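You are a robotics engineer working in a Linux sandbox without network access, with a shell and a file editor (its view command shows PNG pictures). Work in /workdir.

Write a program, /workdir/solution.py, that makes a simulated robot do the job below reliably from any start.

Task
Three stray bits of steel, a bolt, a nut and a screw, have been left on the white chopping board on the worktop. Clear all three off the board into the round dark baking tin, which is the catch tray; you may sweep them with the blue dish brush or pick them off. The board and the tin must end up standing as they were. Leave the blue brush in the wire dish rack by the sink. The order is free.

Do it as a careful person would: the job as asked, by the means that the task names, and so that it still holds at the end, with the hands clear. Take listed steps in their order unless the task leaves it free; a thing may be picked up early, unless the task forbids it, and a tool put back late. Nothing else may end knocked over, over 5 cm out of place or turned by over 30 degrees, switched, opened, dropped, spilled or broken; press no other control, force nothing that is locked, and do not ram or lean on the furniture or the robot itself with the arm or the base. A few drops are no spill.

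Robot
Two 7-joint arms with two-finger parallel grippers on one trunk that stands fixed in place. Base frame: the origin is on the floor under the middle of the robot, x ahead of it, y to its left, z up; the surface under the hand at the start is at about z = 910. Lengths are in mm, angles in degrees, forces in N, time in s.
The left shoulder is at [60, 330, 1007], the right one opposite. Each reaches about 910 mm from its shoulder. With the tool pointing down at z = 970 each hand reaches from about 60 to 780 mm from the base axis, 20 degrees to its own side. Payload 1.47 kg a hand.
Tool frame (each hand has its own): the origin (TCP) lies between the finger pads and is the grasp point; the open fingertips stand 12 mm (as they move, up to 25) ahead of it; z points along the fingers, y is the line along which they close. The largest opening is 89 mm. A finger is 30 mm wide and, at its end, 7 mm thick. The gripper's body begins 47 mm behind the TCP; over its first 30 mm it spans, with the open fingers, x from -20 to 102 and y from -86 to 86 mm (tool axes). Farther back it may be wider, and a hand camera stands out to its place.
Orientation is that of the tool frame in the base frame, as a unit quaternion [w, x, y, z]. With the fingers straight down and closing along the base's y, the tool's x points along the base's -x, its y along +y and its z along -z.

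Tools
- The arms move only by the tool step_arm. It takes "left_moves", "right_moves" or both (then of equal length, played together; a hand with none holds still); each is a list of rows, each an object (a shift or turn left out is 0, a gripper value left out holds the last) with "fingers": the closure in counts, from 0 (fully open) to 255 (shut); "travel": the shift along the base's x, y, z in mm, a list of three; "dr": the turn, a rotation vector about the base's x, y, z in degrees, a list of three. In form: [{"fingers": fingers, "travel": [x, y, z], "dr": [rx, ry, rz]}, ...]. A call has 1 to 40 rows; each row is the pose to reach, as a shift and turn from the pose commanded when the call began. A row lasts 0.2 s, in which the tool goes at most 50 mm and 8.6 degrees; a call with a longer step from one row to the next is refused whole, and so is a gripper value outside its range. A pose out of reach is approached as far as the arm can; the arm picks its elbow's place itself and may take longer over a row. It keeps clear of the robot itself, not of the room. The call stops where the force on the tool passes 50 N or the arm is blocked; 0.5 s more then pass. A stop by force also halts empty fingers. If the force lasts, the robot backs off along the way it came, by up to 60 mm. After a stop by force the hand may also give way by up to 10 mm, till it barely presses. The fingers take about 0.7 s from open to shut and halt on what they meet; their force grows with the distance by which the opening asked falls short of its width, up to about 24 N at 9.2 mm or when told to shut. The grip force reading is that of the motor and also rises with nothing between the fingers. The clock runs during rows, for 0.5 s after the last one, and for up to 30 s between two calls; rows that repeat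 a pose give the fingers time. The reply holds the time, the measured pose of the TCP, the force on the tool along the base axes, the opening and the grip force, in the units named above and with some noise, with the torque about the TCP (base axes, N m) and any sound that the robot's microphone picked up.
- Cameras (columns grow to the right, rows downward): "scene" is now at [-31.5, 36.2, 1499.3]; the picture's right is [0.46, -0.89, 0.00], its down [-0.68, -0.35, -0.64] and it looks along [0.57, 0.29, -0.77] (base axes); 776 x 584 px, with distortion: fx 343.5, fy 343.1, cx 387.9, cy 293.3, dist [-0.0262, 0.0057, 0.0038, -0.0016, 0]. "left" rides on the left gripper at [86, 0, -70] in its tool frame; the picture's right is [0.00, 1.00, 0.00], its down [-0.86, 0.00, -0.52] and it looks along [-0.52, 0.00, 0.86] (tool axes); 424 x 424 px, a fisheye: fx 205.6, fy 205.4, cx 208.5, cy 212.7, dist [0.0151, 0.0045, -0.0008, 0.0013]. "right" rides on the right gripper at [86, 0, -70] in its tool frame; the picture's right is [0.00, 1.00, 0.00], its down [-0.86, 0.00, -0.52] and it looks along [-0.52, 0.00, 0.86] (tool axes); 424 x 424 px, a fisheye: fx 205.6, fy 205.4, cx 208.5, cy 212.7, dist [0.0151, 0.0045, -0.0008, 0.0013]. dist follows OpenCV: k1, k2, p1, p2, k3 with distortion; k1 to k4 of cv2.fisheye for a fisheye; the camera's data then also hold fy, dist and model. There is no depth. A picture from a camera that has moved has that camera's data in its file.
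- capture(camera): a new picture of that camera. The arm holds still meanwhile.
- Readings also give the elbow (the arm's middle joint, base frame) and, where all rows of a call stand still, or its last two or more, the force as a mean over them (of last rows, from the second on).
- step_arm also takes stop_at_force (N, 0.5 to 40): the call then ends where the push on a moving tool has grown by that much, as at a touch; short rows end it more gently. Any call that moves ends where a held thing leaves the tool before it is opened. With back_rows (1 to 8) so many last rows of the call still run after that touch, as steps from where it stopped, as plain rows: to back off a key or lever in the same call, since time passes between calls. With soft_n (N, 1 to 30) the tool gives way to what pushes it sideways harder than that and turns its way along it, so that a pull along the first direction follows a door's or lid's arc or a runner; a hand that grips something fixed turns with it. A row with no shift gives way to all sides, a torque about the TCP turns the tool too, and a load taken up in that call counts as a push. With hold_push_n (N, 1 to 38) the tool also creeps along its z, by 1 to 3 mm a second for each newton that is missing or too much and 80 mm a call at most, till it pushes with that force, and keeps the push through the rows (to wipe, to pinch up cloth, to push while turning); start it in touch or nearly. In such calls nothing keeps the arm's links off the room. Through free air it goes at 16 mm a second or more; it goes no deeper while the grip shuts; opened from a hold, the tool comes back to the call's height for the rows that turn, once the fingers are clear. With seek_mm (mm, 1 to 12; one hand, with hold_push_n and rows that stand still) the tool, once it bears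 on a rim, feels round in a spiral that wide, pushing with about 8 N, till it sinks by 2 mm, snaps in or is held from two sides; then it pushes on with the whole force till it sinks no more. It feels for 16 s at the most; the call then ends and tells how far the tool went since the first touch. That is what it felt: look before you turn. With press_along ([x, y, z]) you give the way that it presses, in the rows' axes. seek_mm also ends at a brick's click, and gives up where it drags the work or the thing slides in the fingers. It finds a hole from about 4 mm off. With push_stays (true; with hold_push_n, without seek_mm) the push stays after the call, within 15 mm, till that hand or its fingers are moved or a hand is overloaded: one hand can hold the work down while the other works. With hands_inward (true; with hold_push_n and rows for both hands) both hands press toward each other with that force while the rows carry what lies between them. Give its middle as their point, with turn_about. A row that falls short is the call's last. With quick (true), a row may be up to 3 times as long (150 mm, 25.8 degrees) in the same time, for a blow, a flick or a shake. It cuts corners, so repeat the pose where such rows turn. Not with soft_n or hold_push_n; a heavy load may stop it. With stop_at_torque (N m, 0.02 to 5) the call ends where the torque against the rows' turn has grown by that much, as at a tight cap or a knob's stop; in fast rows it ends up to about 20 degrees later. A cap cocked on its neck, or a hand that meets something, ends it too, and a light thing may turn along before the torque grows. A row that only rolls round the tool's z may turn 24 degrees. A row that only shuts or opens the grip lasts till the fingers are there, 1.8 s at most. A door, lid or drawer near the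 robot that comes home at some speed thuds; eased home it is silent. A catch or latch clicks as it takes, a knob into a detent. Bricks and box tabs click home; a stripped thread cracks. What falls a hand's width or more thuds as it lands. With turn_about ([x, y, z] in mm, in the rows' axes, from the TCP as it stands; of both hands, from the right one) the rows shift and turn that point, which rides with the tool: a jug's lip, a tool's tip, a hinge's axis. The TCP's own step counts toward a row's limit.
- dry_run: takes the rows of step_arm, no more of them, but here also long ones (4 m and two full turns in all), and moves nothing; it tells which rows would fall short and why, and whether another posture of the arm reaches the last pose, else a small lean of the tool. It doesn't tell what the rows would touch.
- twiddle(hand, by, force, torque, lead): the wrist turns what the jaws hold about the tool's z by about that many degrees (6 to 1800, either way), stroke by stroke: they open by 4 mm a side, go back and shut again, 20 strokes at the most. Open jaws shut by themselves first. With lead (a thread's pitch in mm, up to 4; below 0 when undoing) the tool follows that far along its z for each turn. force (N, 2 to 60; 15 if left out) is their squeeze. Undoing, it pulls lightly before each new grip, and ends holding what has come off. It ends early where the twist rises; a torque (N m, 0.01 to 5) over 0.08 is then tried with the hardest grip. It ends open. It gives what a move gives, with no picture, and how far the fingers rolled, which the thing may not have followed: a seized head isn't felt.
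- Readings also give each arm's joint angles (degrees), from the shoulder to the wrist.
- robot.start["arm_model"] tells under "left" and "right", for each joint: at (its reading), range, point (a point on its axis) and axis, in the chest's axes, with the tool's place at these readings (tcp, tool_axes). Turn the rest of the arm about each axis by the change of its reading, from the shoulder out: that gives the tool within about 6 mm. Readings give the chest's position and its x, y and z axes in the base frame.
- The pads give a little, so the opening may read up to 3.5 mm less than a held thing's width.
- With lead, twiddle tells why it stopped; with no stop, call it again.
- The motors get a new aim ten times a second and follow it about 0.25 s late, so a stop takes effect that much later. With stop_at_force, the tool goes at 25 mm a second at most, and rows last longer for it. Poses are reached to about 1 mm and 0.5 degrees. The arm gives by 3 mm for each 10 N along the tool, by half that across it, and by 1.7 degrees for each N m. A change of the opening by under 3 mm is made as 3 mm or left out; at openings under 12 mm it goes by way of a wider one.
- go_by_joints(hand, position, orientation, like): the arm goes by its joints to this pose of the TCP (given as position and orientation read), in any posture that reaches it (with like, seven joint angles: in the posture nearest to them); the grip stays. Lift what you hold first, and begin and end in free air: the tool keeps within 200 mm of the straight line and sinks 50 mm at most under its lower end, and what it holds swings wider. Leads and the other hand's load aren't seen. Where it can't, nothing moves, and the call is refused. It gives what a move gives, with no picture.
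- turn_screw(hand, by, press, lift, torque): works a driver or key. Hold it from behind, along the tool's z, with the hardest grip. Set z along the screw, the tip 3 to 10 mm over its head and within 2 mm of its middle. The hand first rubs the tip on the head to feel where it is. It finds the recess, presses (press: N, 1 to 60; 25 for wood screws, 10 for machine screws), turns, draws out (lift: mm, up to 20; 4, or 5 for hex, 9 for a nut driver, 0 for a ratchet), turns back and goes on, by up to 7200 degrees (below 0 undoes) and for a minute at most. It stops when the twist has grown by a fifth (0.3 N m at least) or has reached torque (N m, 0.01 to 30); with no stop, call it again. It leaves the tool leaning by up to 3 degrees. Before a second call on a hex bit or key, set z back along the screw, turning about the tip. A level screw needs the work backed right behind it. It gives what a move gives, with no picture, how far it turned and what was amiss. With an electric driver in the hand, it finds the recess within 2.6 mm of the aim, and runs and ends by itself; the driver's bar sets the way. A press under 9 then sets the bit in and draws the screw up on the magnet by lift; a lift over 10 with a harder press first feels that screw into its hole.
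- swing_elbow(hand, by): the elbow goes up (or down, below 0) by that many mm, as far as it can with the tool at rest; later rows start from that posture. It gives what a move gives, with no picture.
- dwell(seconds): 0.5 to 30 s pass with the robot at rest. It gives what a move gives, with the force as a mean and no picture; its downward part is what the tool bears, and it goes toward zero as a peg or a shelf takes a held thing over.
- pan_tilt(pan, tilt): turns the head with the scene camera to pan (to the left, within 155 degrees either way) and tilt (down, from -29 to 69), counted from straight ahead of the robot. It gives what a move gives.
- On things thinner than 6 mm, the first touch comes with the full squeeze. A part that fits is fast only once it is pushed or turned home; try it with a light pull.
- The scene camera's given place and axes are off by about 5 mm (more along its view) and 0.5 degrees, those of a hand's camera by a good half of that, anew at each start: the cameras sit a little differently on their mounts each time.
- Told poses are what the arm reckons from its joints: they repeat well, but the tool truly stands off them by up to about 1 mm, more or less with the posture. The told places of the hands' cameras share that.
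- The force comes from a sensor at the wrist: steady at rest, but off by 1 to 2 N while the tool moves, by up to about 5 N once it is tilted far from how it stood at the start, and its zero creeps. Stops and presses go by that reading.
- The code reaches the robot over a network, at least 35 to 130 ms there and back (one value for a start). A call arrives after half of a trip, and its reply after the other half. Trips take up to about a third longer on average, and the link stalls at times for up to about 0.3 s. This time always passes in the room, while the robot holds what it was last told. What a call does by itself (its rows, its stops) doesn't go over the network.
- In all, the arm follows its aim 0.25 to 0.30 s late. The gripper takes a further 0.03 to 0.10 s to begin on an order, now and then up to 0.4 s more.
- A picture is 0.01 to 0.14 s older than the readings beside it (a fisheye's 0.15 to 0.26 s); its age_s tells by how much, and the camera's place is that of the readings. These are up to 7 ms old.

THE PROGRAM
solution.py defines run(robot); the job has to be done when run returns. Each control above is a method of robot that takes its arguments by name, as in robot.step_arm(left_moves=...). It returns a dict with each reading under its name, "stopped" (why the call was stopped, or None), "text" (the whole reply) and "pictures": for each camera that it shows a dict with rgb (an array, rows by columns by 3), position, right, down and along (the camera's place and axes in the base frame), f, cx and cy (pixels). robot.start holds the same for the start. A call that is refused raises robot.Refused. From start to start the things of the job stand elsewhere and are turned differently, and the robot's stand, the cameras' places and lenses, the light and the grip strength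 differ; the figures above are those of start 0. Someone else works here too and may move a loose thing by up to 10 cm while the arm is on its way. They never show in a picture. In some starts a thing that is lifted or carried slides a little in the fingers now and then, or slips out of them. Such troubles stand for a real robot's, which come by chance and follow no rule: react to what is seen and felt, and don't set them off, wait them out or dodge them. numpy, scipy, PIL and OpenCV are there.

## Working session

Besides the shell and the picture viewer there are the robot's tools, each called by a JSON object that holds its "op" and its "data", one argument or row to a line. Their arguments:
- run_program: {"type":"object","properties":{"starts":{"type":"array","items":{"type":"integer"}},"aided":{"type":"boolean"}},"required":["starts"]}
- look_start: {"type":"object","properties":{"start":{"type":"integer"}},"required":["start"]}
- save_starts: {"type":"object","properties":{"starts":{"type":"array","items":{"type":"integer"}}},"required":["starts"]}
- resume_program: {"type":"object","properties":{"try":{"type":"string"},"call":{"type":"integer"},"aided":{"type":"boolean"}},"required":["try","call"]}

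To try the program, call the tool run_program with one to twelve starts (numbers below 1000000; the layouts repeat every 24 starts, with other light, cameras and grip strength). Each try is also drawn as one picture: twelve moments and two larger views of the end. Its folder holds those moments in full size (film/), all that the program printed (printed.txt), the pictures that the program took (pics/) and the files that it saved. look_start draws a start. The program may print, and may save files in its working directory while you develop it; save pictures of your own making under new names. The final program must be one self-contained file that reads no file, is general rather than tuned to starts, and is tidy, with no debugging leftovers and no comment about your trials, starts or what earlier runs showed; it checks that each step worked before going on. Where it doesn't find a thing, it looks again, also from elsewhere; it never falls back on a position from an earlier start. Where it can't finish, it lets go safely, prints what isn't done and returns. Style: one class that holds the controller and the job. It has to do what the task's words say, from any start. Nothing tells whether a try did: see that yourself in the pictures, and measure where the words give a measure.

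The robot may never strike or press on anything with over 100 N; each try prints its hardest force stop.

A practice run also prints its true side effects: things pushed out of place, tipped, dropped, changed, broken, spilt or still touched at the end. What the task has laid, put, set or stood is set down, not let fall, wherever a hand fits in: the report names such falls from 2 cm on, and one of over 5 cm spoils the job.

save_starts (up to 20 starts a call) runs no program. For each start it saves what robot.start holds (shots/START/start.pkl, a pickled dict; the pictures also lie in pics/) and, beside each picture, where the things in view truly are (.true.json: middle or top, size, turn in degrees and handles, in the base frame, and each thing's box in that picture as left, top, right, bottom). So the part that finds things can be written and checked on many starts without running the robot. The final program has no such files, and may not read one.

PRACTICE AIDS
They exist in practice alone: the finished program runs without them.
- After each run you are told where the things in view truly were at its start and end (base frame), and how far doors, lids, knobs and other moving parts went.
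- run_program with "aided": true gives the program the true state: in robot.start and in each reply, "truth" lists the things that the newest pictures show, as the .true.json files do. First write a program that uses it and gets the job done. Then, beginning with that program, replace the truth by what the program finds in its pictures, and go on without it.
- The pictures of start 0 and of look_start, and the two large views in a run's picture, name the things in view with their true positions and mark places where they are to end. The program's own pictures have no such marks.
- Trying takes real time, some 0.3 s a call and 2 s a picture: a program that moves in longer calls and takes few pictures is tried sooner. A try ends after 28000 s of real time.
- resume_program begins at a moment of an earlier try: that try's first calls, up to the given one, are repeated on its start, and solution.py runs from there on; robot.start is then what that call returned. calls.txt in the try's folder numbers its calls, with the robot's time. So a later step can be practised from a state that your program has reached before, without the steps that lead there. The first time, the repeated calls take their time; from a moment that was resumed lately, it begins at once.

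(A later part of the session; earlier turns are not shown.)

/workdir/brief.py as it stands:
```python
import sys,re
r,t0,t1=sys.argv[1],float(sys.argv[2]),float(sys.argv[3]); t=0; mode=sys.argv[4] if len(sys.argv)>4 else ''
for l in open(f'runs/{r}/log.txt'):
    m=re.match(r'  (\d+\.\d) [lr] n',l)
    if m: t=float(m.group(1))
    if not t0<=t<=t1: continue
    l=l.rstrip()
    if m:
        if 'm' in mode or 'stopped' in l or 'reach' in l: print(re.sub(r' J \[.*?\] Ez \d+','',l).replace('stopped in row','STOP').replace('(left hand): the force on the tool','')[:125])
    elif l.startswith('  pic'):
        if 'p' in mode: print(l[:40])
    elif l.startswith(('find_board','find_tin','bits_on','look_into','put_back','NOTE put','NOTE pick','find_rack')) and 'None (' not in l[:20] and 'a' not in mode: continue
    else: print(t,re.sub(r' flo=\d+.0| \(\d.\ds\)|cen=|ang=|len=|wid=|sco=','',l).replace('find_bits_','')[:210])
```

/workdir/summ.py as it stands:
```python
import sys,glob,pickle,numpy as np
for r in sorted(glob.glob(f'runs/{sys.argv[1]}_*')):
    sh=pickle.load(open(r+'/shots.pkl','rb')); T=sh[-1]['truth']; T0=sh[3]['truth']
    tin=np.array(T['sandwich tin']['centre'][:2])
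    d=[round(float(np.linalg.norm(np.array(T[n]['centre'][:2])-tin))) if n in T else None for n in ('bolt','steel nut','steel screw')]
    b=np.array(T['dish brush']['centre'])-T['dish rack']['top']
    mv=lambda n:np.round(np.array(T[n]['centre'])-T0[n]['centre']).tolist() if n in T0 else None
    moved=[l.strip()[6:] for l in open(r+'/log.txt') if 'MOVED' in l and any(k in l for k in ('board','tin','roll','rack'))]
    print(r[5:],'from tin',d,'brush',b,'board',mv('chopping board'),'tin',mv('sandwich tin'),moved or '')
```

{"op": "run_program", "data": {
  "starts": [72,74,83,96,97,98,99,100,101,102,103,104],
  "aided": true
}}

```text
start 72: the program ran to its end; ended at 160 s after 106 calls; force stops 0; side effects: none; picture: runs/018_start72/film.png
truly, at the start (base frame, mm): bolt middle [500.0, 239.0, 926.0], turned -90.0 degrees; sandwich tin middle [440.0, -21.0, 933.0], turned -90.0 degrees; steel nut middle [420.0, 239.0, 924.0], turned -90.0 degrees; steel screw middle [460.0, 169.0, 925.0], turned -90.0 degrees; dish brush middle [375.0, 447.0, 930.0], turned 32.0 degrees; dish rack top [490.0, 730.0, 941.0], turned 0.0 degrees; chopping board middle [460.0, 209.0, 915.0], turned 0.0 degrees; front left burner cap middle [465.0, -270.0, 940.0], turned -90.0 degrees; kitchen roll middle [710.0, 405.0, 1043.0], turned -90.0 degrees; front left pan support middle [465.0, -270.0, 938.0], turned -90.0 degrees; dishwasher start button middle [304.0, 95.0, 794.0], slid to -0.0 (shut 0.0, open 3.0)
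truly, at the end (base frame, mm): bolt middle [401.0, -27.0, 919.0], turned -132.0 degrees; sandwich tin middle [440.0, -21.0, 933.0], turned -90.0 degrees; steel nut middle [447.0, 19.0, 917.0], turned -113.0 degrees; steel screw middle [460.0, -36.0, 918.0], turned -132.0 degrees; dish brush middle [470.0, 745.0, 960.0], turned 0.0 degrees; chopping board middle [460.0, 209.0, 915.0], turned 0.0 degrees; gas hob front left knob middle [360.0, -440.0, 929.0], turned to 0.0 degrees (shut 0.0, open 160.0); kitchen roll middle [710.0, 405.0, 1043.0], turned -90.0 degrees; gas hob back left knob middle [360.0, -506.0, 929.0], turned to 0.0 degrees (shut 0.0, open 160.0); front left burner cap middle [465.0, -270.0, 940.0], turned -90.0 degrees; front left pan support middle [465.0, -270.0, 938.0], turned -90.0 degrees; kitchen roll holder middle [725.0, 394.0, 1084.0], turned -90.0 degrees; gas hob back right knob middle [360.0, -572.0, 929.0], turned to 0.0 degrees (shut 0.0, open 160.0); dishwasher power button middle [304.0, 406.0, 794.0], slid to -0.0 (shut 0.0, open 3.0); dishwasher programme button middle [304.0, 151.0, 794.0], slid to -0.0 (shut 0.0, open 3.0); gas hob front right knob middle [360.0, -638.0, 929.0], turned to 0.0 degrees (shut 0.0, open 160.0)
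truly, parts that move: dishwasher start button slides from 0 (shut) to 3 (open) mm: -0 at the start, -0 to -0 on the way, -0 at the end; gas hob front left knob turns from 0 (shut) to 160 (open) degrees: 0 at the start, 0 to 0 on the way, 0 at the end; gas hob back left knob turns from 0 (shut) to 160 (open) degrees: 0 at the start, 0 to 0 on the way, 0 at the end; gas hob back right knob turns from 0 (shut) to 160 (open) degrees: 0 at the start, 0 to 0 on the way, 0 at the end; gas hob front right knob turns from 0 (shut) to 160 (open) degrees: 0 at the start, 0 to 0 on the way, 0 at the end; tap lever turns from 0 (shut) to 60 (open) degrees: -0 at the start, -0 to -0 on the way, -0 at the end; third second corner socket switch turns from -7 (shut) to 7 (open) degrees: 7 at the start, 7 to 7 on the way, 7 at the end; dishwasher programme button slides from 0 (shut) to 3 (open) mm: -0 at the start, -0 to -0 on the way, -0 at the end
t=160.4 pics=28 minElbow=1238 in_tin=3

start 74: the program ran to its end; ended at 167 s after 110 calls; force stops 0; side effects: none; picture: runs/018_start74/film.png
truly, at the start (base frame, mm): bolt middle [527.0, 270.0, 926.0], turned -90.0 degrees; sandwich tin middle [666.0, -39.0, 933.0], turned 168.0 degrees; steel nut middle [447.0, 270.0, 924.0], turned -90.0 degrees; steel screw middle [487.0, 200.0, 925.0], turned -90.0 degrees; dish brush middle [487.0, 420.0, 930.0], turned 0.0 degrees; dish rack top [590.0, 680.0, 941.0], turned 0.0 degrees; chopping board middle [487.0, 240.0, 915.0], turned 0.0 degrees; dishwasher start button middle [404.0, 45.0, 794.0], slid to -0.0 (shut 0.0, open 3.0); dishwasher programme button middle [404.0, 101.0, 794.0], slid to -0.0 (shut 0.0, open 3.0); front left burner cap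 middle [565.0, -320.0, 940.0], turned -90.0 degrees; front left pan support middle [565.0, -320.0, 938.0], turned -90.0 degrees
truly, at the end (base frame, mm): bolt middle [626.0, -53.0, 919.0], turned -121.0 degrees; sandwich tin middle [666.0, -39.0, 933.0], turned 168.0 degrees; steel nut middle [663.0, -2.0, 917.0], turned -54.0 degrees; steel screw middle [681.0, -51.0, 918.0], turned -122.0 degrees; dish brush middle [580.0, 685.0, 960.0], turned 0.0 degrees; chopping board middle [487.0, 240.0, 915.0], turned 0.0 degrees; gas hob front left knob middle [460.0, -490.0, 929.0], turned to 0.0 degrees (shut 0.0, open 160.0); gas hob back left knob middle [460.0, -556.0, 929.0], turned to 0.0 degrees (shut 0.0, open 160.0); front left burner cap middle [565.0, -320.0, 940.0], turned -90.0 degrees; dishwasher power button middle [404.0, 356.0, 794.0], slid to -0.0 (shut 0.0, open 3.0); kitchen roll middle [737.0, 436.0, 1043.0], turned -90.0 degrees; front left pan support middle [565.0, -320.0, 938.0], turned -90.0 degrees; oven function knob middle [395.0, -280.0, 792.0], turned to 0.0 degrees (shut 0.0, open 180.0); oven temperature knob middle [395.0, -455.0, 792.0], turned to 0.0 degrees (shut 0.0, open 260.0); gas hob back right knob middle [460.0, -622.0, 929.0], turned to 0.0 degrees (shut 0.0, open 160.0); kitchen roll holder middle [752.0, 425.0, 1084.0], turned -90.0 degrees
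truly, parts that move: dishwasher start button slides from 0 (shut) to 3 (open) mm: -0 at the start, -0 to -0 on the way, -0 at the end; dishwasher programme button slides from 0 (shut) to 3 (open) mm: -0 at the start, -0 to -0 on the way, -0 at the end; gas hob front left knob turns from 0 (shut) to 160 (open) degrees: 0 at the start, 0 to 0 on the way, 0 at the end; gas hob back left knob turns from 0 (shut) to 160 (open) degrees: 0 at the start, 0 to 0 on the way, 0 at the end; oven function knob turns from 0 (shut) to 180 (open) degrees: 0 at the start, 0 to 0 on the way, 0 at the end; oven temperature knob turns from 0 (shut) to 260 (open) degrees: 0 at the start, 0 to 0 on the way, 0 at the end; gas hob back right knob turns from 0 (shut) to 160 (open) degrees: 0 at the start, 0 to 0 on the way, 0 at the end; gas hob front right knob turns from 0 (shut) to 160 (open) degrees: 0 at the start, 0 to 0 on the way, 0 at the end
t=166.5 pics=30 minElbow=1171 in_tin=3 | pick_bit failed t=127.9

start 83: the program ran to its end; ended at 152 s after 106 calls; force stops 0; side effects: none; picture: runs/018_start83/film.png
truly, at the start (base frame, mm): bolt middle [557.0, 320.0, 926.0], turned -90.0 degrees; sandwich tin middle [545.0, 49.0, 933.0], turned 97.0 degrees; steel nut middle [477.0, 320.0, 924.0], turned -90.0 degrees; dish brush middle [545.0, 435.0, 930.0], turned 2.0 degrees; dish rack top [590.0, 730.0, 941.0], turned 0.0 degrees; dishwasher start button middle [404.0, 95.0, 794.0], slid to -0.0 (shut 0.0, open 3.0); dishwasher programme button middle [404.0, 151.0, 794.0], slid to -0.0 (shut 0.0, open 3.0); chopping board middle [517.0, 290.0, 915.0], turned 0.0 degrees; front left burner cap middle [565.0, -270.0, 940.0], turned -90.0 degrees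; front left pan support middle [565.0, -270.0, 938.0], turned -90.0 degrees; oven function knob middle [395.0, -230.0, 792.0], turned to 0.0 degrees (shut 0.0, open 180.0)
truly, at the end (base frame, mm): bolt middle [508.0, 25.0, 919.0], turned -121.0 degrees; sandwich tin middle [545.0, 49.0, 933.0], turned 97.0 degrees; steel nut middle [541.0, 92.0, 917.0], turned -118.0 degrees; steel screw middle [566.0, 41.0, 918.0], turned -120.0 degrees; dish brush middle [590.0, 731.0, 961.0], turned 0.0 degrees; chopping board middle [517.0, 290.0, 915.0], turned 0.0 degrees; gas hob front left knob middle [460.0, -440.0, 929.0], turned to 0.0 degrees (shut 0.0, open 160.0); gas hob back left knob middle [460.0, -506.0, 929.0], turned to 0.0 degrees (shut 0.0, open 160.0); gas hob back right knob middle [460.0, -572.0, 929.0], turned to 0.0 degrees (shut 0.0, open 160.0); front left burner cap middle [565.0, -270.0, 940.0], turned -90.0 degrees; front left pan support middle [565.0, -270.0, 938.0], turned -90.0 degrees; oven temperature knob middle [395.0, -405.0, 792.0], turned to 0.0 degrees (shut 0.0, open 260.0); oven function knob middle [395.0, -230.0, 792.0], turned to 0.0 degrees (shut 0.0, open 180.0); dishwasher programme button middle [404.0, 151.0, 794.0], slid to -0.0 (shut 0.0, open 3.0); kitchen roll middle [767.0, 486.0, 1043.0], turned -90.0 degrees; dishwasher start button middle [404.0, 95.0, 794.0], slid to -0.0 (shut 0.0, open 3.0)
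truly, parts that move: dishwasher start button slides from 0 (shut) to 3 (open) mm: -0 at the start, -0 to -0 on the way, -0 at the end; dishwasher programme button slides from 0 (shut) to 3 (open) mm: -0 at the start, -0 to -0 on the way, -0 at the end; oven function knob turns from 0 (shut) to 180 (open) degrees: 0 at the start, 0 to 0 on the way, 0 at the end; gas hob front left knob turns from 0 (shut) to 160 (open) degrees: 0 at the start, 0 to 0 on the way, 0 at the end; gas hob back left knob turns from 0 (shut) to 160 (open) degrees: 0 at the start, 0 to 0 on the way, 0 at the end; gas hob back right knob turns from 0 (shut) to 160 (open) degrees: 0 at the start, 0 to 0 on the way, 0 at the end; oven temperature knob turns from 0 (shut) to 260 (open) degrees: 0 at the start, 0 to 0 on the way, 0 at the end; gas hob front right knob turns from 0 (shut) to 160 (open) degrees: 0 at the start, 0 to 0 on the way, 0 at the end
t=151.5 pics=28 minElbow=1206 in_tin=3

start 96: the program ran to its end; ended at 150 s after 104 calls; force stops 0; side effects: none; picture: runs/018_start96/film.png
truly, at the start (base frame, mm): bolt middle [500.0, 239.0, 926.0], turned -90.0 degrees; sandwich tin middle [440.0, -21.0, 933.0], turned -90.0 degrees; steel nut middle [420.0, 239.0, 924.0], turned -90.0 degrees; steel screw middle [460.0, 169.0, 925.0], turned -90.0 degrees; dish brush middle [375.0, 447.0, 930.0], turned 32.0 degrees; dish rack top [490.0, 730.0, 941.0], turned 0.0 degrees; chopping board middle [460.0, 209.0, 915.0], turned 0.0 degrees; kitchen roll middle [710.0, 405.0, 1043.0], turned -90.0 degrees; dish rack middle [481.0, 794.0, 973.0], turned 0.0 degrees; dishwasher start button middle [304.0, 95.0, 794.0], slid to -0.0 (shut 0.0, open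 3.0); kitchen roll holder middle [725.0, 394.0, 1084.0], turned -90.0 degrees; dishwasher programme button middle [304.0, 151.0, 794.0], slid to -0.0 (shut 0.0, open 3.0); front left burner cap middle [465.0, -270.0, 940.0], turned -90.0 degrees; front left pan support middle [465.0, -270.0, 938.0], turned -90.0 degrees
truly, at the end (base frame, mm): bolt middle [399.0, -27.0, 919.0], turned -133.0 degrees; sandwich tin middle [439.0, -23.0, 933.0], turned -91.0 degrees; steel nut middle [443.0, 16.0, 917.0], turned -118.0 degrees; steel screw middle [455.0, -39.0, 918.0], turned -133.0 degrees; dish brush middle [479.0, 739.0, 960.0], turned 0.0 degrees; chopping board middle [460.0, 209.0, 915.0], turned 0.0 degrees; gas hob front left knob middle [360.0, -440.0, 929.0], turned to 0.0 degrees (shut 0.0, open 160.0); gas hob back left knob middle [360.0, -506.0, 929.0], turned to 0.0 degrees (shut 0.0, open 160.0); front left burner cap middle [465.0, -270.0, 940.0], turned -90.0 degrees; kitchen roll middle [710.0, 405.0, 1043.0], turned -90.0 degrees; front left pan support middle [465.0, -270.0, 938.0], turned -90.0 degrees; gas hob back right knob middle [360.0, -572.0, 929.0], turned to 0.0 degrees (shut 0.0, open 160.0); kitchen roll holder middle [725.0, 394.0, 1084.0], turned -90.0 degrees; gas hob front right knob middle [360.0, -638.0, 929.0], turned to 0.0 degrees (shut 0.0, open 160.0); oven temperature knob middle [295.0, -405.0, 792.0], turned to 0.0 degrees (shut 0.0, open 260.0); front right burner cap middle [520.0, -560.0, 940.0], turned -90.0 degrees
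truly, parts that move: dishwasher start button slides from 0 (shut) to 3 (open) mm: -0 at the start, -0 to -0 on the way, -0 at the end; dishwasher programme button slides from 0 (shut) to 3 (open) mm: -0 at the start, -0 to -0 on the way, -0 at the end; gas hob front left knob turns from 0 (shut) to 160 (open) degrees: 0 at the start, 0 to 0 on the way, 0 at the end; gas hob back left knob turns from 0 (shut) to 160 (open) degrees: 0 at the start, 0 to 0 on the way, 0 at the end; gas hob back right knob turns from 0 (shut) to 160 (open) degrees: 0 at the start, 0 to 0 on the way, 0 at the end; gas hob front right knob turns from 0 (shut) to 160 (open) degrees: 0 at the start, 0 to 0 on the way, 0 at the end; oven temperature knob turns from 0 (shut) to 260 (open) degrees: 0 at the start, 0 to 0 on the way, 0 at the end; tap lever turns from 0 (shut) to 60 (open) degrees: -0 at the start, -0 to -0 on the way, -0 at the end
t=149.6 pics=27 minElbow=1241 in_tin=3

start 97: the program ran to its end; ended at 162 s after 110 calls; force stops 0; side effects: none; picture: runs/018_start97/film.png
truly, at the start (base frame, mm): bolt middle [600.0, 254.0, 926.0], turned -90.0 degrees; sandwich tin middle [475.0, -7.0, 933.0], turned 6.0 degrees; steel nut middle [520.0, 254.0, 924.0], turned -90.0 degrees; dish brush middle [545.0, 424.0, 930.0], turned -151.0 degrees; dish rack top [590.0, 730.0, 941.0], turned 0.0 degrees; chopping board middle [560.0, 224.0, 915.0], turned 0.0 degrees
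truly, at the end (base frame, mm): bolt middle [439.0, -15.0, 919.0], turned -129.0 degrees; sandwich tin middle [475.0, -7.0, 933.0], turned 6.0 degrees; steel nut middle [476.0, 32.0, 917.0], turned -118.0 degrees; steel screw middle [492.0, -21.0, 918.0], turned -129.0 degrees; dish brush middle [597.0, 742.0, 961.0], turned -180.0 degrees; chopping board middle [560.0, 224.0, 915.0], turned 0.0 degrees; gas hob front left knob middle [460.0, -440.0, 929.0], turned to 0.0 degrees (shut 0.0, open 160.0); gas hob back left knob middle [460.0, -506.0, 929.0], turned to 0.0 degrees (shut 0.0, open 160.0); gas hob back right knob middle [460.0, -572.0, 929.0], turned to 0.0 degrees (shut 0.0, open 160.0); front left burner cap middle [565.0, -270.0, 940.0], turned -90.0 degrees; front left pan support middle [565.0, -270.0, 938.0], turned -90.0 degrees; dishwasher programme button middle [404.0, 151.0, 794.0], slid to -0.0 (shut 0.0, open 3.0); oven temperature knob middle [395.0, -405.0, 792.0], turned to 0.0 degrees (shut 0.0, open 260.0); oven function knob middle [395.0, -230.0, 792.0], turned to 0.0 degrees (shut 0.0, open 180.0); kitchen roll middle [810.0, 420.0, 1043.0], turned -90.0 degrees
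truly, parts that move: gas hob front left knob turns from 0 (shut) to 160 (open) degrees: 0 at the start, 0 to 0 on the way, 0 at the end; gas hob back left knob turns from 0 (shut) to 160 (open) degrees: 0 at the start, 0 to 0 on the way, 0 at the end; gas hob back right knob turns from 0 (shut) to 160 (open) degrees: 0 at the start, 0 to 0 on the way, 0 at the end; oven temperature knob turns from 0 (shut) to 260 (open) degrees: 0 at the start, 0 to 0 on the way, 0 at the end; oven function knob turns from 0 (shut) to 180 (open) degrees: 0 at the start, 0 to 0 on the way, 0 at the end; gas hob front right knob turns from 0 (shut) to 160 (open) degrees: 0 at the start, 0 to 0 on the way, 0 at the end; tap lever turns from 0 (shut) to 60 (open) degrees: -0 at the start, -0 to -0 on the way, -0 at the end; tap spout turns from 0 (shut) to 100 (open) degrees: 0 at the start, 0 to 0 on the way, 0 at the end
t=161.9 pics=30 minElbow=1203 in_tin=3 | pick_bit failed t=71.6

start 98: the program ran to its end; ended at 152 s after 102 calls; force stops 0; side effects: none; picture: runs/018_start98/film.png
truly, at the start (base frame, mm): bolt middle [527.0, 270.0, 926.0], turned -90.0 degrees; sandwich tin middle [666.0, -39.0, 933.0], turned 168.0 degrees; steel nut middle [447.0, 270.0, 924.0], turned -90.0 degrees; steel screw middle [487.0, 200.0, 925.0], turned -90.0 degrees; dish brush middle [487.0, 420.0, 930.0], turned 0.0 degrees; chopping board middle [487.0, 240.0, 915.0], turned 0.0 degrees
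truly, at the end (base frame, mm): bolt middle [622.0, -56.0, 919.0], turned -123.0 degrees; sandwich tin middle [666.0, -39.0, 933.0], turned 168.0 degrees; steel nut middle [658.0, -1.0, 917.0], turned -109.0 degrees; dish brush middle [556.0, 728.0, 960.0], turned 5.0 degrees; chopping board middle [487.0, 240.0, 915.0], turned 0.0 degrees; dishwasher power button middle [404.0, 356.0, 794.0], slid to -0.0 (shut 0.0, open 3.0); kitchen roll middle [737.0, 436.0, 1043.0], turned -90.0 degrees; gas hob front left knob middle [460.0, -490.0, 929.0], turned to 0.0 degrees (shut 0.0, open 160.0); kitchen roll holder middle [752.0, 425.0, 1084.0], turned -90.0 degrees; gas hob back left knob middle [460.0, -556.0, 929.0], turned to 0.0 degrees (shut 0.0, open 160.0); front left burner cap middle [565.0, -320.0, 940.0], turned -90.0 degrees; front left pan support middle [565.0, -320.0, 938.0], turned -90.0 degrees; dishwasher programme button middle [404.0, 101.0, 794.0], slid to -0.0 (shut 0.0, open 3.0); gas hob back right knob middle [460.0, -622.0, 929.0], turned to 0.0 degrees (shut 0.0, open 160.0)
truly, parts that move: gas hob front left knob turns from 0 (shut) to 160 (open) degrees: 0 at the start, 0 to 0 on the way, 0 at the end; gas hob back left knob turns from 0 (shut) to 160 (open) degrees: 0 at the start, 0 to 0 on the way, 0 at the end; gas hob back right knob turns from 0 (shut) to 160 (open) degrees: 0 at the start, 0 to 0 on the way, 0 at the end; tap lever turns from 0 (shut) to 60 (open) degrees: -0 at the start, -0 to -0 on the way, -0 at the end; tap spout turns from 0 (shut) to 100 (open) degrees: 0 at the start, 0 to 0 on the way, 0 at the end; dishwasher power button slides from 0 (shut) to 3 (open) mm: -0 at the start, -0 to -0 on the way, -0 at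 the end; dishwasher programme button slides from 0 (shut) to 3 (open) mm: -0 at the start, -0 to -0 on the way, -0 at the end; dishwasher start button slides from 0 (shut) to 3 (open) mm: -0 at the start, -0 to -0 on the way, -0 at the end
t=152.0 pics=27 minElbow=1172 in_tin=3 | STOP t=35.1 [ 584.3  684.5 1105.1] stopped in row 6 (left hand): the held thing left the tool; the commanded pose is now the

start 99: the program ran to its end; ended at 157 s after 106 calls; force stops 0; side effects: none; picture: runs/018_start99/film.png
truly, at the start (base frame, mm): bolt middle [657.0, 270.0, 926.0], turned -90.0 degrees; sandwich tin middle [534.0, -29.0, 933.0], turned 156.0 degrees; steel nut middle [577.0, 270.0, 924.0], turned -90.0 degrees; dish brush middle [656.0, 442.0, 930.0], turned 0.0 degrees; dish rack top [590.0, 680.0, 941.0], turned 0.0 degrees; dishwasher start button middle [404.0, 45.0, 794.0], slid to -0.0 (shut 0.0, open 3.0); dishwasher programme button middle [404.0, 101.0, 794.0], slid to -0.0 (shut 0.0, open 3.0); chopping board middle [617.0, 240.0, 915.0], turned 0.0 degrees
truly, at the end (base frame, mm): bolt middle [496.0, -39.0, 919.0], turned -127.0 degrees; sandwich tin middle [534.0, -29.0, 933.0], turned 156.0 degrees; steel nut middle [549.0, -39.0, 917.0], turned -119.0 degrees; steel screw middle [537.0, 10.0, 918.0], turned -127.0 degrees; dish brush middle [568.0, 681.0, 960.0], turned -3.0 degrees; gas hob front left knob middle [460.0, -490.0, 929.0], turned to 0.0 degrees (shut 0.0, open 160.0); chopping board middle [617.0, 240.0, 915.0], turned 0.0 degrees; gas hob back left knob middle [460.0, -556.0, 929.0], turned to 0.0 degrees (shut 0.0, open 160.0); front left burner cap middle [565.0, -320.0, 940.0], turned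 -90.0 degrees; front left pan support middle [565.0, -320.0, 938.0], turned -90.0 degrees; oven function knob middle [395.0, -280.0, 792.0], turned to 0.0 degrees (shut 0.0, open 180.0); oven temperature knob middle [395.0, -455.0, 792.0], turned to 0.0 degrees (shut 0.0, open 260.0); gas hob back right knob middle [460.0, -622.0, 929.0], turned to 0.0 degrees (shut 0.0, open 160.0); dishwasher programme button middle [404.0, 101.0, 794.0], slid to -0.0 (shut 0.0, open 3.0)
truly, parts that move: dishwasher start button slides from 0 (shut) to 3 (open) mm: -0 at the start, -0 to -0 on the way, -0 at the end; dishwasher programme button slides from 0 (shut) to 3 (open) mm: -0 at the start, -0 to -0 on the way, -0 at the end; gas hob front left knob turns from 0 (shut) to 160 (open) degrees: 0 at the start, 0 to 0 on the way, 0 at the end; gas hob back left knob turns from 0 (shut) to 160 (open) degrees: 0 at the start, 0 to 0 on the way, 0 at the end; oven function knob turns from 0 (shut) to 180 (open) degrees: 0 at the start, 0 to 0 on the way, 0 at the end; oven temperature knob turns from 0 (shut) to 260 (open) degrees: 0 at the start, 0 to 0 on the way, 0 at the end; gas hob back right knob turns from 0 (shut) to 160 (open) degrees: 0 at the start, 0 to 0 on the way, 0 at the end; gas hob front right knob turns from 0 (shut) to 160 (open) degrees: 0 at the start, 0 to 0 on the way, 0 at the end
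t=157.2 pics=28 minElbow=1206 in_tin=3

start 100: the program ran to its end; ended at 158 s after 104 calls; force stops 0; side effects: none; picture: runs/018_start100/film.png
truly, at the start (base frame, mm): bolt middle [485.0, 270.0, 926.0], turned -90.0 degrees; sandwich tin middle [546.0, -39.0, 933.0], turned 65.0 degrees; steel nut middle [405.0, 270.0, 924.0], turned -90.0 degrees; dish brush middle [474.0, 446.0, 930.0], turned 161.0 degrees; dish rack top [540.0, 680.0, 941.0], turned 0.0 degrees; chopping board middle [445.0, 240.0, 915.0], turned 0.0 degrees; dishwasher programme button middle [354.0, 101.0, 794.0], slid to -0.0 (shut 0.0, open 3.0); kitchen roll middle [695.0, 436.0, 1043.0], turned -90.0 degrees; dish rack middle [530.0, 744.0, 973.0], turned 0.0 degrees; kitchen roll holder middle [710.0, 425.0, 1084.0], turned -90.0 degrees
truly, at the end (base frame, mm): bolt middle [508.0, -51.0, 919.0], turned -127.0 degrees; sandwich tin middle [546.0, -39.0, 933.0], turned 65.0 degrees; steel nut middle [548.0, 2.0, 917.0], turned -114.0 degrees; steel screw middle [566.0, -50.0, 918.0], turned -127.0 degrees; dish brush middle [543.0, 690.0, 961.0], turned -179.0 degrees; chopping board middle [445.0, 240.0, 915.0], turned 0.0 degrees; gas hob front left knob middle [410.0, -490.0, 929.0], turned to 0.0 degrees (shut 0.0, open 160.0); kitchen roll middle [695.0, 436.0, 1043.0], turned -90.0 degrees; front left burner cap middle [515.0, -320.0, 940.0], turned -90.0 degrees; front left pan support middle [515.0, -320.0, 938.0], turned -90.0 degrees; gas hob back left knob middle [410.0, -556.0, 929.0], turned to 0.0 degrees (shut 0.0, open 160.0); kitchen roll holder middle [710.0, 425.0, 1084.0], turned -90.0 degrees; gas hob back right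 knob middle [410.0, -622.0, 929.0], turned to 0.0 degrees (shut 0.0, open 160.0); oven function knob middle [345.0, -280.0, 792.0], turned to 0.0 degrees (shut 0.0, open 180.0); oven temperature knob middle [345.0, -455.0, 792.0], turned to 0.0 degrees (shut 0.0, open 260.0); dishwasher programme button middle [354.0, 101.0, 794.0], slid to -0.0 (shut 0.0, open 3.0)
truly, parts that move: dishwasher programme button slides from 0 (shut) to 3 (open) mm: -0 at the start, -0 to -0 on the way, -0 at the end; gas hob front left knob turns from 0 (shut) to 160 (open) degrees: 0 at the start, 0 to 0 on the way, 0 at the end; gas hob back left knob turns from 0 (shut) to 160 (open) degrees: 0 at the start, 0 to 0 on the way, 0 at the end; gas hob back right knob turns from 0 (shut) to 160 (open) degrees: 0 at the start, 0 to 0 on the way, 0 at the end; oven function knob turns from 0 (shut) to 180 (open) degrees: 0 at the start, 0 to 0 on the way, 0 at the end; oven temperature knob turns from 0 (shut) to 260 (open) degrees: 0 at the start, 0 to 0 on the way, 0 at the end; gas hob front right knob turns from 0 (shut) to 160 (open) degrees: 0 at the start, 0 to 0 on the way, 0 at the end; tap lever turns from 0 (shut) to 60 (open) degrees: -0 at the start, -0 to -0 on the way, -0 at the end
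t=157.5 pics=27 minElbow=1219 in_tin=3

start 101: the program ran to its end; ended at 168 s after 107 calls; force stops 0; side effects: none; picture: runs/018_start101/film.png
truly, at the start (base frame, mm): bolt middle [478.0, 270.0, 926.0], turned -90.0 degrees; sandwich tin middle [518.0, -1.0, 933.0], turned -170.0 degrees; steel nut middle [398.0, 270.0, 924.0], turned -90.0 degrees; steel screw middle [438.0, 200.0, 925.0], turned -90.0 degrees; dish brush middle [438.0, 420.0, 930.0], turned 0.0 degrees; dish rack top [540.0, 680.0, 941.0], turned 0.0 degrees; chopping board middle [438.0, 240.0, 915.0], turned 0.0 degrees; dishwasher start button middle [354.0, 45.0, 794.0], slid to -0.0 (shut 0.0, open 3.0); dishwasher programme button middle [354.0, 101.0, 794.0], slid to -0.0 (shut 0.0, open 3.0)
truly, at the end (base frame, mm): bolt middle [485.0, -14.0, 919.0], turned -125.0 degrees; sandwich tin middle [518.0, -1.0, 933.0], turned -170.0 degrees; steel nut middle [519.0, 36.0, 917.0], turned -115.0 degrees; steel screw middle [537.0, -16.0, 918.0], turned -126.0 degrees; chopping board middle [438.0, 240.0, 915.0], turned 0.0 degrees; gas hob front left knob middle [410.0, -490.0, 929.0], turned to 0.0 degrees (shut 0.0, open 160.0); kitchen roll middle [688.0, 436.0, 1043.0], turned -90.0 degrees; front left burner cap middle [515.0, -320.0, 940.0], turned -90.0 degrees; front left pan support middle [515.0, -320.0, 938.0], turned -90.0 degrees; gas hob back left knob middle [410.0, -556.0, 929.0], turned to 0.0 degrees (shut 0.0, open 160.0); kitchen roll holder middle [703.0, 425.0, 1084.0], turned -90.0 degrees; gas hob back right knob middle [410.0, -622.0, 929.0], turned to 0.0 degrees (shut 0.0, open 160.0); oven function knob middle [345.0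, -280.0, 792.0], turned to 0.0 degrees (shut 0.0, open 180.0); oven temperature knob middle [345.0, -455.0, 792.0], turned to 0.0 degrees (shut 0.0, open 260.0); dishwasher programme button middle [354.0, 101.0, 794.0], slid to -0.0 (shut 0.0, open 3.0)
truly, parts that move: dishwasher start button slides from 0 (shut) to 3 (open) mm: -0 at the start, -0 to -0 on the way, -0 at the end; dishwasher programme button slides from 0 (shut) to 3 (open) mm: -0 at the start, -0 to -0 on the way, -0 at the end; gas hob front left knob turns from 0 (shut) to 160 (open) degrees: 0 at the start, 0 to 0 on the way, 0 at the end; gas hob back left knob turns from 0 (shut) to 160 (open) degrees: 0 at the start, 0 to 0 on the way, 0 at the end; gas hob back right knob turns from 0 (shut) to 160 (open) degrees: 0 at the start, 0 to 0 on the way, 0 at the end; oven function knob turns from 0 (shut) to 180 (open) degrees: 0 at the start, 0 to 0 on the way, 0 at the end; oven temperature knob turns from 0 (shut) to 260 (open) degrees: 0 at the start, 0 to 0 on the way, 0 at the end; gas hob front right knob turns from 0 (shut) to 160 (open) degrees: 0 at the start, 0 to 0 on the way, 0 at the end
t=167.6 pics=28 minElbow=1146 in_tin=3

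start 102: the program ran to its end; ended at 152 s after 104 calls; force stops 0; side effects: none; picture: runs/018_start102/film.png
truly, at the start (base frame, mm): bolt middle [493.0, 270.0, 926.0], turned -90.0 degrees; sandwich tin middle [596.0, 3.0, 933.0], turned -14.0 degrees; steel nut middle [413.0, 270.0, 924.0], turned -90.0 degrees; steel screw middle [453.0, 200.0, 925.0], turned -90.0 degrees; dish brush middle [430.0, 450.0, 930.0], turned -157.0 degrees; dish rack top [540.0, 680.0, 941.0], turned 0.0 degrees; chopping board middle [453.0, 240.0, 915.0], turned 0.0 degrees; dishwasher start button middle [354.0, 45.0, 794.0], slid to -0.0 (shut 0.0, open 3.0); dishwasher programme button middle [354.0, 101.0, 794.0], slid to -0.0 (shut 0.0, open 3.0); kitchen roll middle [703.0, 436.0, 1043.0], turned -90.0 degrees; dish rack middle [531.0, 744.0, 973.0], turned 0.0 degrees; dishwasher power button middle [354.0, 356.0, 794.0], slid to -0.0 (shut 0.0, open 3.0); kitchen roll holder middle [718.0, 425.0, 1084.0], turned -90.0 degrees; tap spout middle [239.0, 905.0, 1185.0], turned to 0.0 degrees (shut 0.0, open 100.0)
truly, at the end (base frame, mm): bolt middle [564.0, -12.0, 919.0], turned -121.0 degrees; sandwich tin middle [596.0, 3.0, 933.0], turned -14.0 degrees; steel nut middle [587.0, 42.0, 917.0], turned -110.0 degrees; steel screw middle [612.0, -9.0, 918.0], turned -121.0 degrees; dish brush middle [561.0, 686.0, 961.0], turned 180.0 degrees; chopping board middle [453.0, 240.0, 915.0], turned 0.0 degrees; gas hob front left knob middle [410.0, -490.0, 929.0], turned to 0.0 degrees (shut 0.0, open 160.0); front left burner cap middle [515.0, -320.0, 940.0], turned -90.0 degrees; front left pan support middle [515.0, -320.0, 938.0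], turned -90.0 degrees; kitchen roll middle [703.0, 436.0, 1043.0], turned -90.0 degrees; gas hob back left knob middle [410.0, -556.0, 929.0], turned to 0.0 degrees (shut 0.0, open 160.0); dishwasher power button middle [354.0, 356.0, 794.0], slid to -0.0 (shut 0.0, open 3.0); oven function knob middle [345.0, -280.0, 792.0], turned to 0.0 degrees (shut 0.0, open 180.0); kitchen roll holder middle [718.0, 425.0, 1084.0], turned -90.0 degrees; oven temperature knob middle [345.0, -455.0, 792.0], turned to 0.0 degrees (shut 0.0, open 260.0); gas hob front right knob middle [410.0, -688.0, 929.0], turned to 0.0 degrees (shut 0.0, open 160.0)
truly, parts that move: dishwasher start button slides from 0 (shut) to 3 (open) mm: -0 at the start, -0 to -0 on the way, -0 at the end; dishwasher programme button slides from 0 (shut) to 3 (open) mm: -0 at the start, -0 to -0 on the way, -0 at the end; dishwasher power button slides from 0 (shut) to 3 (open) mm: -0 at the start, -0 to -0 on the way, -0 at the end; tap spout turns from 0 (shut) to 100 (open) degrees: 0 at the start, 0 to 0 on the way, 0 at the end; gas hob front left knob turns from 0 (shut) to 160 (open) degrees: 0 at the start, 0 to 0 on the way, 0 at the end; gas hob back left knob turns from 0 (shut) to 160 (open) degrees: 0 at the start, 0 to 0 on the way, 0 at the end; oven function knob turns from 0 (shut) to 180 (open) degrees: 0 at the start, 0 to 0 on the way, 0 at the end; gas hob back right knob turns from 0 (shut) to 160 (open) degrees: 0 at the start, 0 to 0 on the way, 0 at the end
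t=152.4 pics=27 minElbow=1202 in_tin=3

start 103: the program ran to its end; ended at 152 s after 104 calls; force stops 0; side effects: none; picture: runs/018_start103/film.png
truly, at the start (base frame, mm): bolt middle [600.0, 260.0, 926.0], turned -90.0 degrees; sandwich tin middle [514.0, 0.0, 933.0], turned -178.0 degrees; steel nut middle [520.0, 260.0, 924.0], turned -90.0 degrees; steel screw middle [560.0, 190.0, 925.0], turned -90.0 degrees; dish brush middle [497.0, 463.0, 930.0], turned 53.0 degrees; dish rack top [590.0, 730.0, 941.0], turned 0.0 degrees; dishwasher start button middle [404.0, 95.0, 794.0], slid to -0.0 (shut 0.0, open 3.0); dishwasher programme button middle [404.0, 151.0, 794.0], slid to -0.0 (shut 0.0, open 3.0); chopping board middle [560.0, 230.0, 915.0], turned 0.0 degrees
truly, at the end (base frame, mm): bolt middle [481.0, -15.0, 919.0], turned -126.0 degrees; sandwich tin middle [514.0, 0.0, 933.0], turned -178.0 degrees; steel nut middle [512.0, 42.0, 917.0], turned -116.0 degrees; steel screw middle [533.0, -13.0, 918.0], turned -126.0 degrees; dish brush middle [588.0, 742.0, 960.0], turned -1.0 degrees; chopping board middle [560.0, 230.0, 915.0], turned 0.0 degrees; gas hob front left knob middle [460.0, -440.0, 929.0], turned to 0.0 degrees (shut 0.0, open 160.0); gas hob back left knob middle [460.0, -506.0, 929.0], turned to 0.0 degrees (shut 0.0, open 160.0); gas hob back right knob middle [460.0, -572.0, 929.0], turned to 0.0 degrees (shut 0.0, open 160.0); front left burner cap middle [565.0, -270.0, 940.0], turned -90.0 degrees; dishwasher power button middle [404.0, 406.0, 794.0], slid to -0.0 (shut 0.0, open 3.0); front left pan support middle [565.0, -270.0, 938.0], turned -90.0 degrees; oven temperature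 knob middle [395.0, -405.0, 792.0], turned to 0.0 degrees (shut 0.0, open 260.0); oven function knob middle [395.0, -230.0, 792.0], turned to 0.0 degrees (shut 0.0, open 180.0); dishwasher programme button middle [404.0, 151.0, 794.0], slid to -0.0 (shut 0.0, open 3.0); kitchen roll middle [810.0, 426.0, 1043.0], turned -90.0 degrees
truly, parts that move: dishwasher start button slides from 0 (shut) to 3 (open) mm: -0 at the start, -0 to -0 on the way, -0 at the end; dishwasher programme button slides from 0 (shut) to 3 (open) mm: -0 at the start, -0 to -0 on the way, -0 at the end; gas hob front left knob turns from 0 (shut) to 160 (open) degrees: 0 at the start, 0 to 0 on the way, 0 at the end; gas hob back left knob turns from 0 (shut) to 160 (open) degrees: 0 at the start, 0 to 0 on the way, 0 at the end; gas hob back right knob turns from 0 (shut) to 160 (open) degrees: 0 at the start, 0 to 0 on the way, 0 at the end; oven temperature knob turns from 0 (shut) to 260 (open) degrees: 0 at the start, 0 to 0 on the way, 0 at the end; oven function knob turns from 0 (shut) to 180 (open) degrees: 0 at the start, 0 to 0 on the way, 0 at the end; gas hob front right knob turns from 0 (shut) to 160 (open) degrees: 0 at the start, 0 to 0 on the way, 0 at the end
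t=151.8 pics=27 minElbow=1209 in_tin=3

start 104: the program ran to its end; ended at 150 s after 105 calls; force stops 0; side effects: none; picture: runs/018_start104/film.png
truly, at the start (base frame, mm): bolt middle [445.0, 320.0, 926.0], turned -90.0 degrees; sandwich tin middle [420.0, 41.0, 933.0], turned -166.0 degrees; steel nut middle [365.0, 320.0, 924.0], turned -90.0 degrees; steel screw middle [405.0, 250.0, 925.0], turned -90.0 degrees; dish brush middle [431.0, 478.0, 930.0], turned -23.0 degrees; dish rack top [490.0, 730.0, 941.0], turned 0.0 degrees; chopping board middle [405.0, 290.0, 915.0], turned 0.0 degrees; kitchen roll middle [655.0, 486.0, 1043.0], turned -90.0 degrees; dishwasher start button middle [304.0, 95.0, 794.0], slid to -0.0 (shut 0.0, open 3.0); dishwasher programme button middle [304.0, 151.0, 794.0], slid to -0.0 (shut 0.0, open 3.0); kitchen roll holder middle [670.0, 475.0, 1084.0], turned -90.0 degrees; dishwasher power button middle [304.0, 406.0, 794.0], slid to -0.0 (shut 0.0, open 3.0); front left burner cap middle [465.0, -270.0, 940.0], turned -90.0 degrees; front left pan support middle [465.0, -270.0, 938.0], turned -90.0 degrees
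truly, at the end (base frame, mm): bolt middle [383.0, 38.0, 919.0], turned -128.0 degrees; sandwich tin middle [420.0, 41.0, 933.0], turned -166.0 degrees; steel nut middle [432.0, 29.0, 917.0], turned -127.0 degrees; steel screw middle [422.0, 79.0, 918.0], turned -129.0 degrees; dish brush middle [475.0, 740.0, 960.0], turned 0.0 degrees; chopping board middle [405.0, 290.0, 915.0], turned 0.0 degrees; gas hob front left knob middle [360.0, -440.0, 929.0], turned to 0.0 degrees (shut 0.0, open 160.0); kitchen roll middle [655.0, 486.0, 1043.0], turned -90.0 degrees; gas hob back left knob middle [360.0, -506.0, 929.0], turned to 0.0 degrees (shut 0.0, open 160.0); front left burner cap middle [465.0, -270.0, 940.0], turned -90.0 degrees; front left pan support middle [465.0, -270.0, 938.0], turned -90.0 degrees; gas hob back right knob middle [360.0, -572.0, 929.0], turned to 0.0 degrees (shut 0.0, open 160.0); kitchen roll holder middle [670.0, 475.0, 1084.0], turned -90.0 degrees; dishwasher power button middle [304.0, 406.0, 794.0], slid to -0.0 (shut 0.0, open 3.0); gas hob front right knob middle [360.0, -638.0, 929.0], turned to 0.0 degrees (shut 0.0, open 160.0); oven temperature knob middle [295.0, -405.0, 792.0], turned to 0.0 degrees (shut 0.0, open 260.0)
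truly, parts that move: dishwasher start button slides from 0 (shut) to 3 (open) mm: -0 at the start, -0 to -0 on the way, -0 at the end; dishwasher programme button slides from 0 (shut) to 3 (open) mm: -0 at the start, -0 to -0 on the way, -0 at the end; dishwasher power button slides from 0 (shut) to 3 (open) mm: -0 at the start, -0 to -0 on the way, -0 at the end; gas hob front left knob turns from 0 (shut) to 160 (open) degrees: 0 at the start, 0 to 0 on the way, 0 at the end; gas hob back left knob turns from 0 (shut) to 160 (open) degrees: 0 at the start, 0 to 0 on the way, 0 at the end; gas hob back right knob turns from 0 (shut) to 160 (open) degrees: 0 at the start, 0 to 0 on the way, 0 at the end; gas hob front right knob turns from 0 (shut) to 160 (open) degrees: 0 at the start, 0 to 0 on the way, 0 at the end; oven temperature knob turns from 0 (shut) to 260 (open) degrees: 0 at the start, 0 to 0 on the way, 0 at the end
t=149.8 pics=27 minElbow=1221 in_tin=3
```

```bash
cd /workdir && python3 summ.py 018 | cut -c1-150; python3 brief.py 018_start101 0 75 m | cut -c1-120; python3 brief.py 018_start96 50 150 | grep -E "lower|MOVED sand|put_in" | cut -c1-100
```

```text
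018_start100 from tin [40, 41, 23] brush [ 3. 10. 20.] board [0.0, 0.0, 0.0] tin [0.0, 0.0, 0.0] 
018_start101 from tin [35, 37, 24] brush [-10.  13.  19.] board [0.0, 0.0, 0.0] tin [0.0, 0.0, 0.0] 
018_start102 from tin [35, 40, 20] brush [21.  6. 20.] board [0.0, 0.0, 0.0] tin [0.0, 0.0, 0.0] 
018_start103 from tin [36, 42, 23] brush [-2. 12. 19.] board [0.0, 0.0, 0.0] tin [0.0, 0.0, 0.0] 
018_start104 from tin [37, 17, 38] brush [-15.  10.  19.] board [0.0, 0.0, 0.0] tin [0.0, 0.0, 0.0] 
018_start72 from tin [39, 41, 25] brush [-20.  15.  19.] board [0.0, 0.0, 0.0] tin [0.0, 0.0, 0.0] 
018_start74 from tin [42, 37, 19] brush [-10.   5.  19.] board [0.0, 0.0, 0.0] tin [0.0, 0.0, 0.0] 
018_start83 from tin [44, 43, 22] brush [ 0.  1. 20.] board [0.0, 0.0, 0.0] tin [0.0, 0.0, 0.0] 
018_start96 from tin [40, 39, 23] brush [-11.   9.  19.] board [0.0, 0.0, 0.0] tin [-1.0, -2.0, 0.0] 
018_start97 from tin [37, 39, 22] brush [ 7. 12. 20.] board [0.0, 0.0, 0.0] tin [0.0, 0.0, 0.0] 
018_start98 from tin [47, 39, 18] brush [-34.  48.  19.] board [0.0, 0.0, 0.0] tin [0.0, 0.0, 0.0] 
018_start99 from tin [39, 18, 39] brush [-22.   1.  19.] board [0.0, 0.0, 0.0] tin [0.0, 0.0, 0.0] 
  3.5 r n14 [279.4, -350.2, 1171.9] F [-0.1, 0.2, 0.0] w 88.9 0.0
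  11.3 l n36 [470.1, 610.5, 1149.9] F [0.0, 0.3, -0.1] w 88.9 0.1
  12.9 l n4 [469.8, 709.9, 1150.3] F [-0.2, -0.4, -0.5] w 88.9 0.1
12.9 find_brush -> None
  16.2 l n7 [419.2, 470.0, 1149.8] F [0.2, 0.0, 0.3] w 88.9 0.0
  17.8 l n4 [420.7, 329.1, 1150.3] F [0.3, -0.2, -0.3] w 88.9 0.1
17.8 find_brush -> {[434.8 424.4] hei=939.9 179.8 slo=0.00 mis=14.8}
17.8 lies_in_rack -> False
17.8 cramped -> False
  19.6 l n4 [420.5, 329.0, 1150.5] F [-0.1, 0.2, -0.1] w 50.8 0.0
  22.7 l n12 [419.6, 424.9, 1149.2] F [-0.1, -0.2, -0.2] w 50.8 0.2
  24.3 l n4 [420.2, 424.4, 1001.5] F [0.0, 0.1, -0.1] w 50.8 0.1
  25.7 l n4 [435.0, 424.6, 1002.4] F [-0.3, 0.3, -0.3] w 50.8 0.0
25.7    MOVED dish brush [438.0, 420.0, 930.0] [490.0, 397.0, 930.0] -1.0 0
25.7 refind_brush -> {[492.2 395.6] 175.8 207.2 35.8 hei=939.9 slo=0.00}
25.7 cramped -> False
  27.3 l n4 [492.3, 395.6, 1002.2] F [-0.2, -0.1, 0.1] w 50.8 0.0
27.3 refind_brush -> {[503.2 395.9] 178.3 218.4 40.0 hei=939.9 slo=0.00}
27.3 cramped -> False
  28.9 l n4 [503.3, 395.4, 1002.3] F [-0.4, -0.2, -0.8] w 50.8 0.1
  31.4 l n4 [502.7, 396.2, 956.1] F [0.1, 0.0, 0.1] w 50.8 0.1
  35.7 l n18 [503.5, 395.7, 932.9] F [0.0, -0.4, 0.4] w 50.8 0.0 STOP 18  changed by as much as was asked; the commanded
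35.7 lower -> 932.9
  37.1 l n2 [503.0, 396.1, 936.8] F [0.1, 0.3, -0.1] w 18.5 27.3
37.1 grip -> True
  38.6 l n4 [502.4, 395.9, 1002.0] F [0.4, -0.3, -1.0] w 18.5 27.4
38.6 pick_brush -> True
  40.6 l n3 [465.6, 466.4, 995.2] F [-0.1, 0.3, -0.8] w 18.5 28.2
  42.7 l n3 [462.7, 467.9, 1104.7] F [0.3, 0.3, -0.9] w 18.5 27.8
  44.7 l n6 [544.6, 691.9, 1103.7] F [0.3, -0.1, -1.6] w 18.5 27.9
  46.1 l n2 [543.5, 691.7, 1059.5] F [-0.1, 0.0, -0.7] w 18.5 27.6
  50.4 l n8 [543.6, 692.0, 974.3] F [-0.2, -0.1, -1.4] w 18.5 28.2
  52.8 l n13 [543.2, 692.3, 967.3] F [0.0, 0.0, 0.0] w 18.5 27.5 STOP 9  changed by as much as was asked; the commanded 
52.8 lower -> 967.3
  53.9 l n1 [543.3, 692.3, 967.3] F [0.0, -0.5, -0.1] w 31.1 0.1
  55.7 l n6 [544.2, 692.3, 1104.2] F [-0.1, -0.1, -0.4] w 31.1 0.0
55.7 lay_in_rack -> None
  59.0 l n13 [468.9, 610.1, 1151.3] F [-0.2, 0.6, -0.1] w 88.9 0.0
59.0    MOVED dish brush [490.0, 397.0, 930.0] [530.0, 693.0, 960.0] 1.0 1
  60.6 l n4 [470.7, 709.5, 1149.4] F [0.2, 0.3, -0.5] w 88.9 0.2
60.6 find_brush -> {[526.9 697.5] hei=967.5 -178.9 slo=0.00 mis=8.6}
60.6 lies_in_rack -> True
60.6 put_brush_away -> True
  64.5 l n10 [419.7, 329.1, 1149.5] F [0.3, 0.2, 0.1] w 88.9 0.2
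  66.1 l n4 [419.9, 191.0, 1150.2] F [0.2, 0.2, -0.7] w 88.9 0.1
  67.7 l n4 [420.5, 50.2, 1150.1] F [-0.2, -0.1, -0.8] w 88.9 0.0
  71.3 l n4 [419.8, 50.1, 1149.9] F [0.0, 0.2, -0.2] w 88.9 0.1
  73.8 l n9 [420.1, 242.6, 1150.0] F [-0.1, -0.1, -0.3] w 88.9 0.0
75.8 lower -> 945.2
85.5 lower -> 939.2
87.7 put_in_tin -> True
101.6 lower -> 945.2
110.7 lower -> 939.2
112.9 put_in_tin -> True
126.8 lower -> 945.5
136.0 lower -> 939.5
138.1 put_in_tin -> True
```

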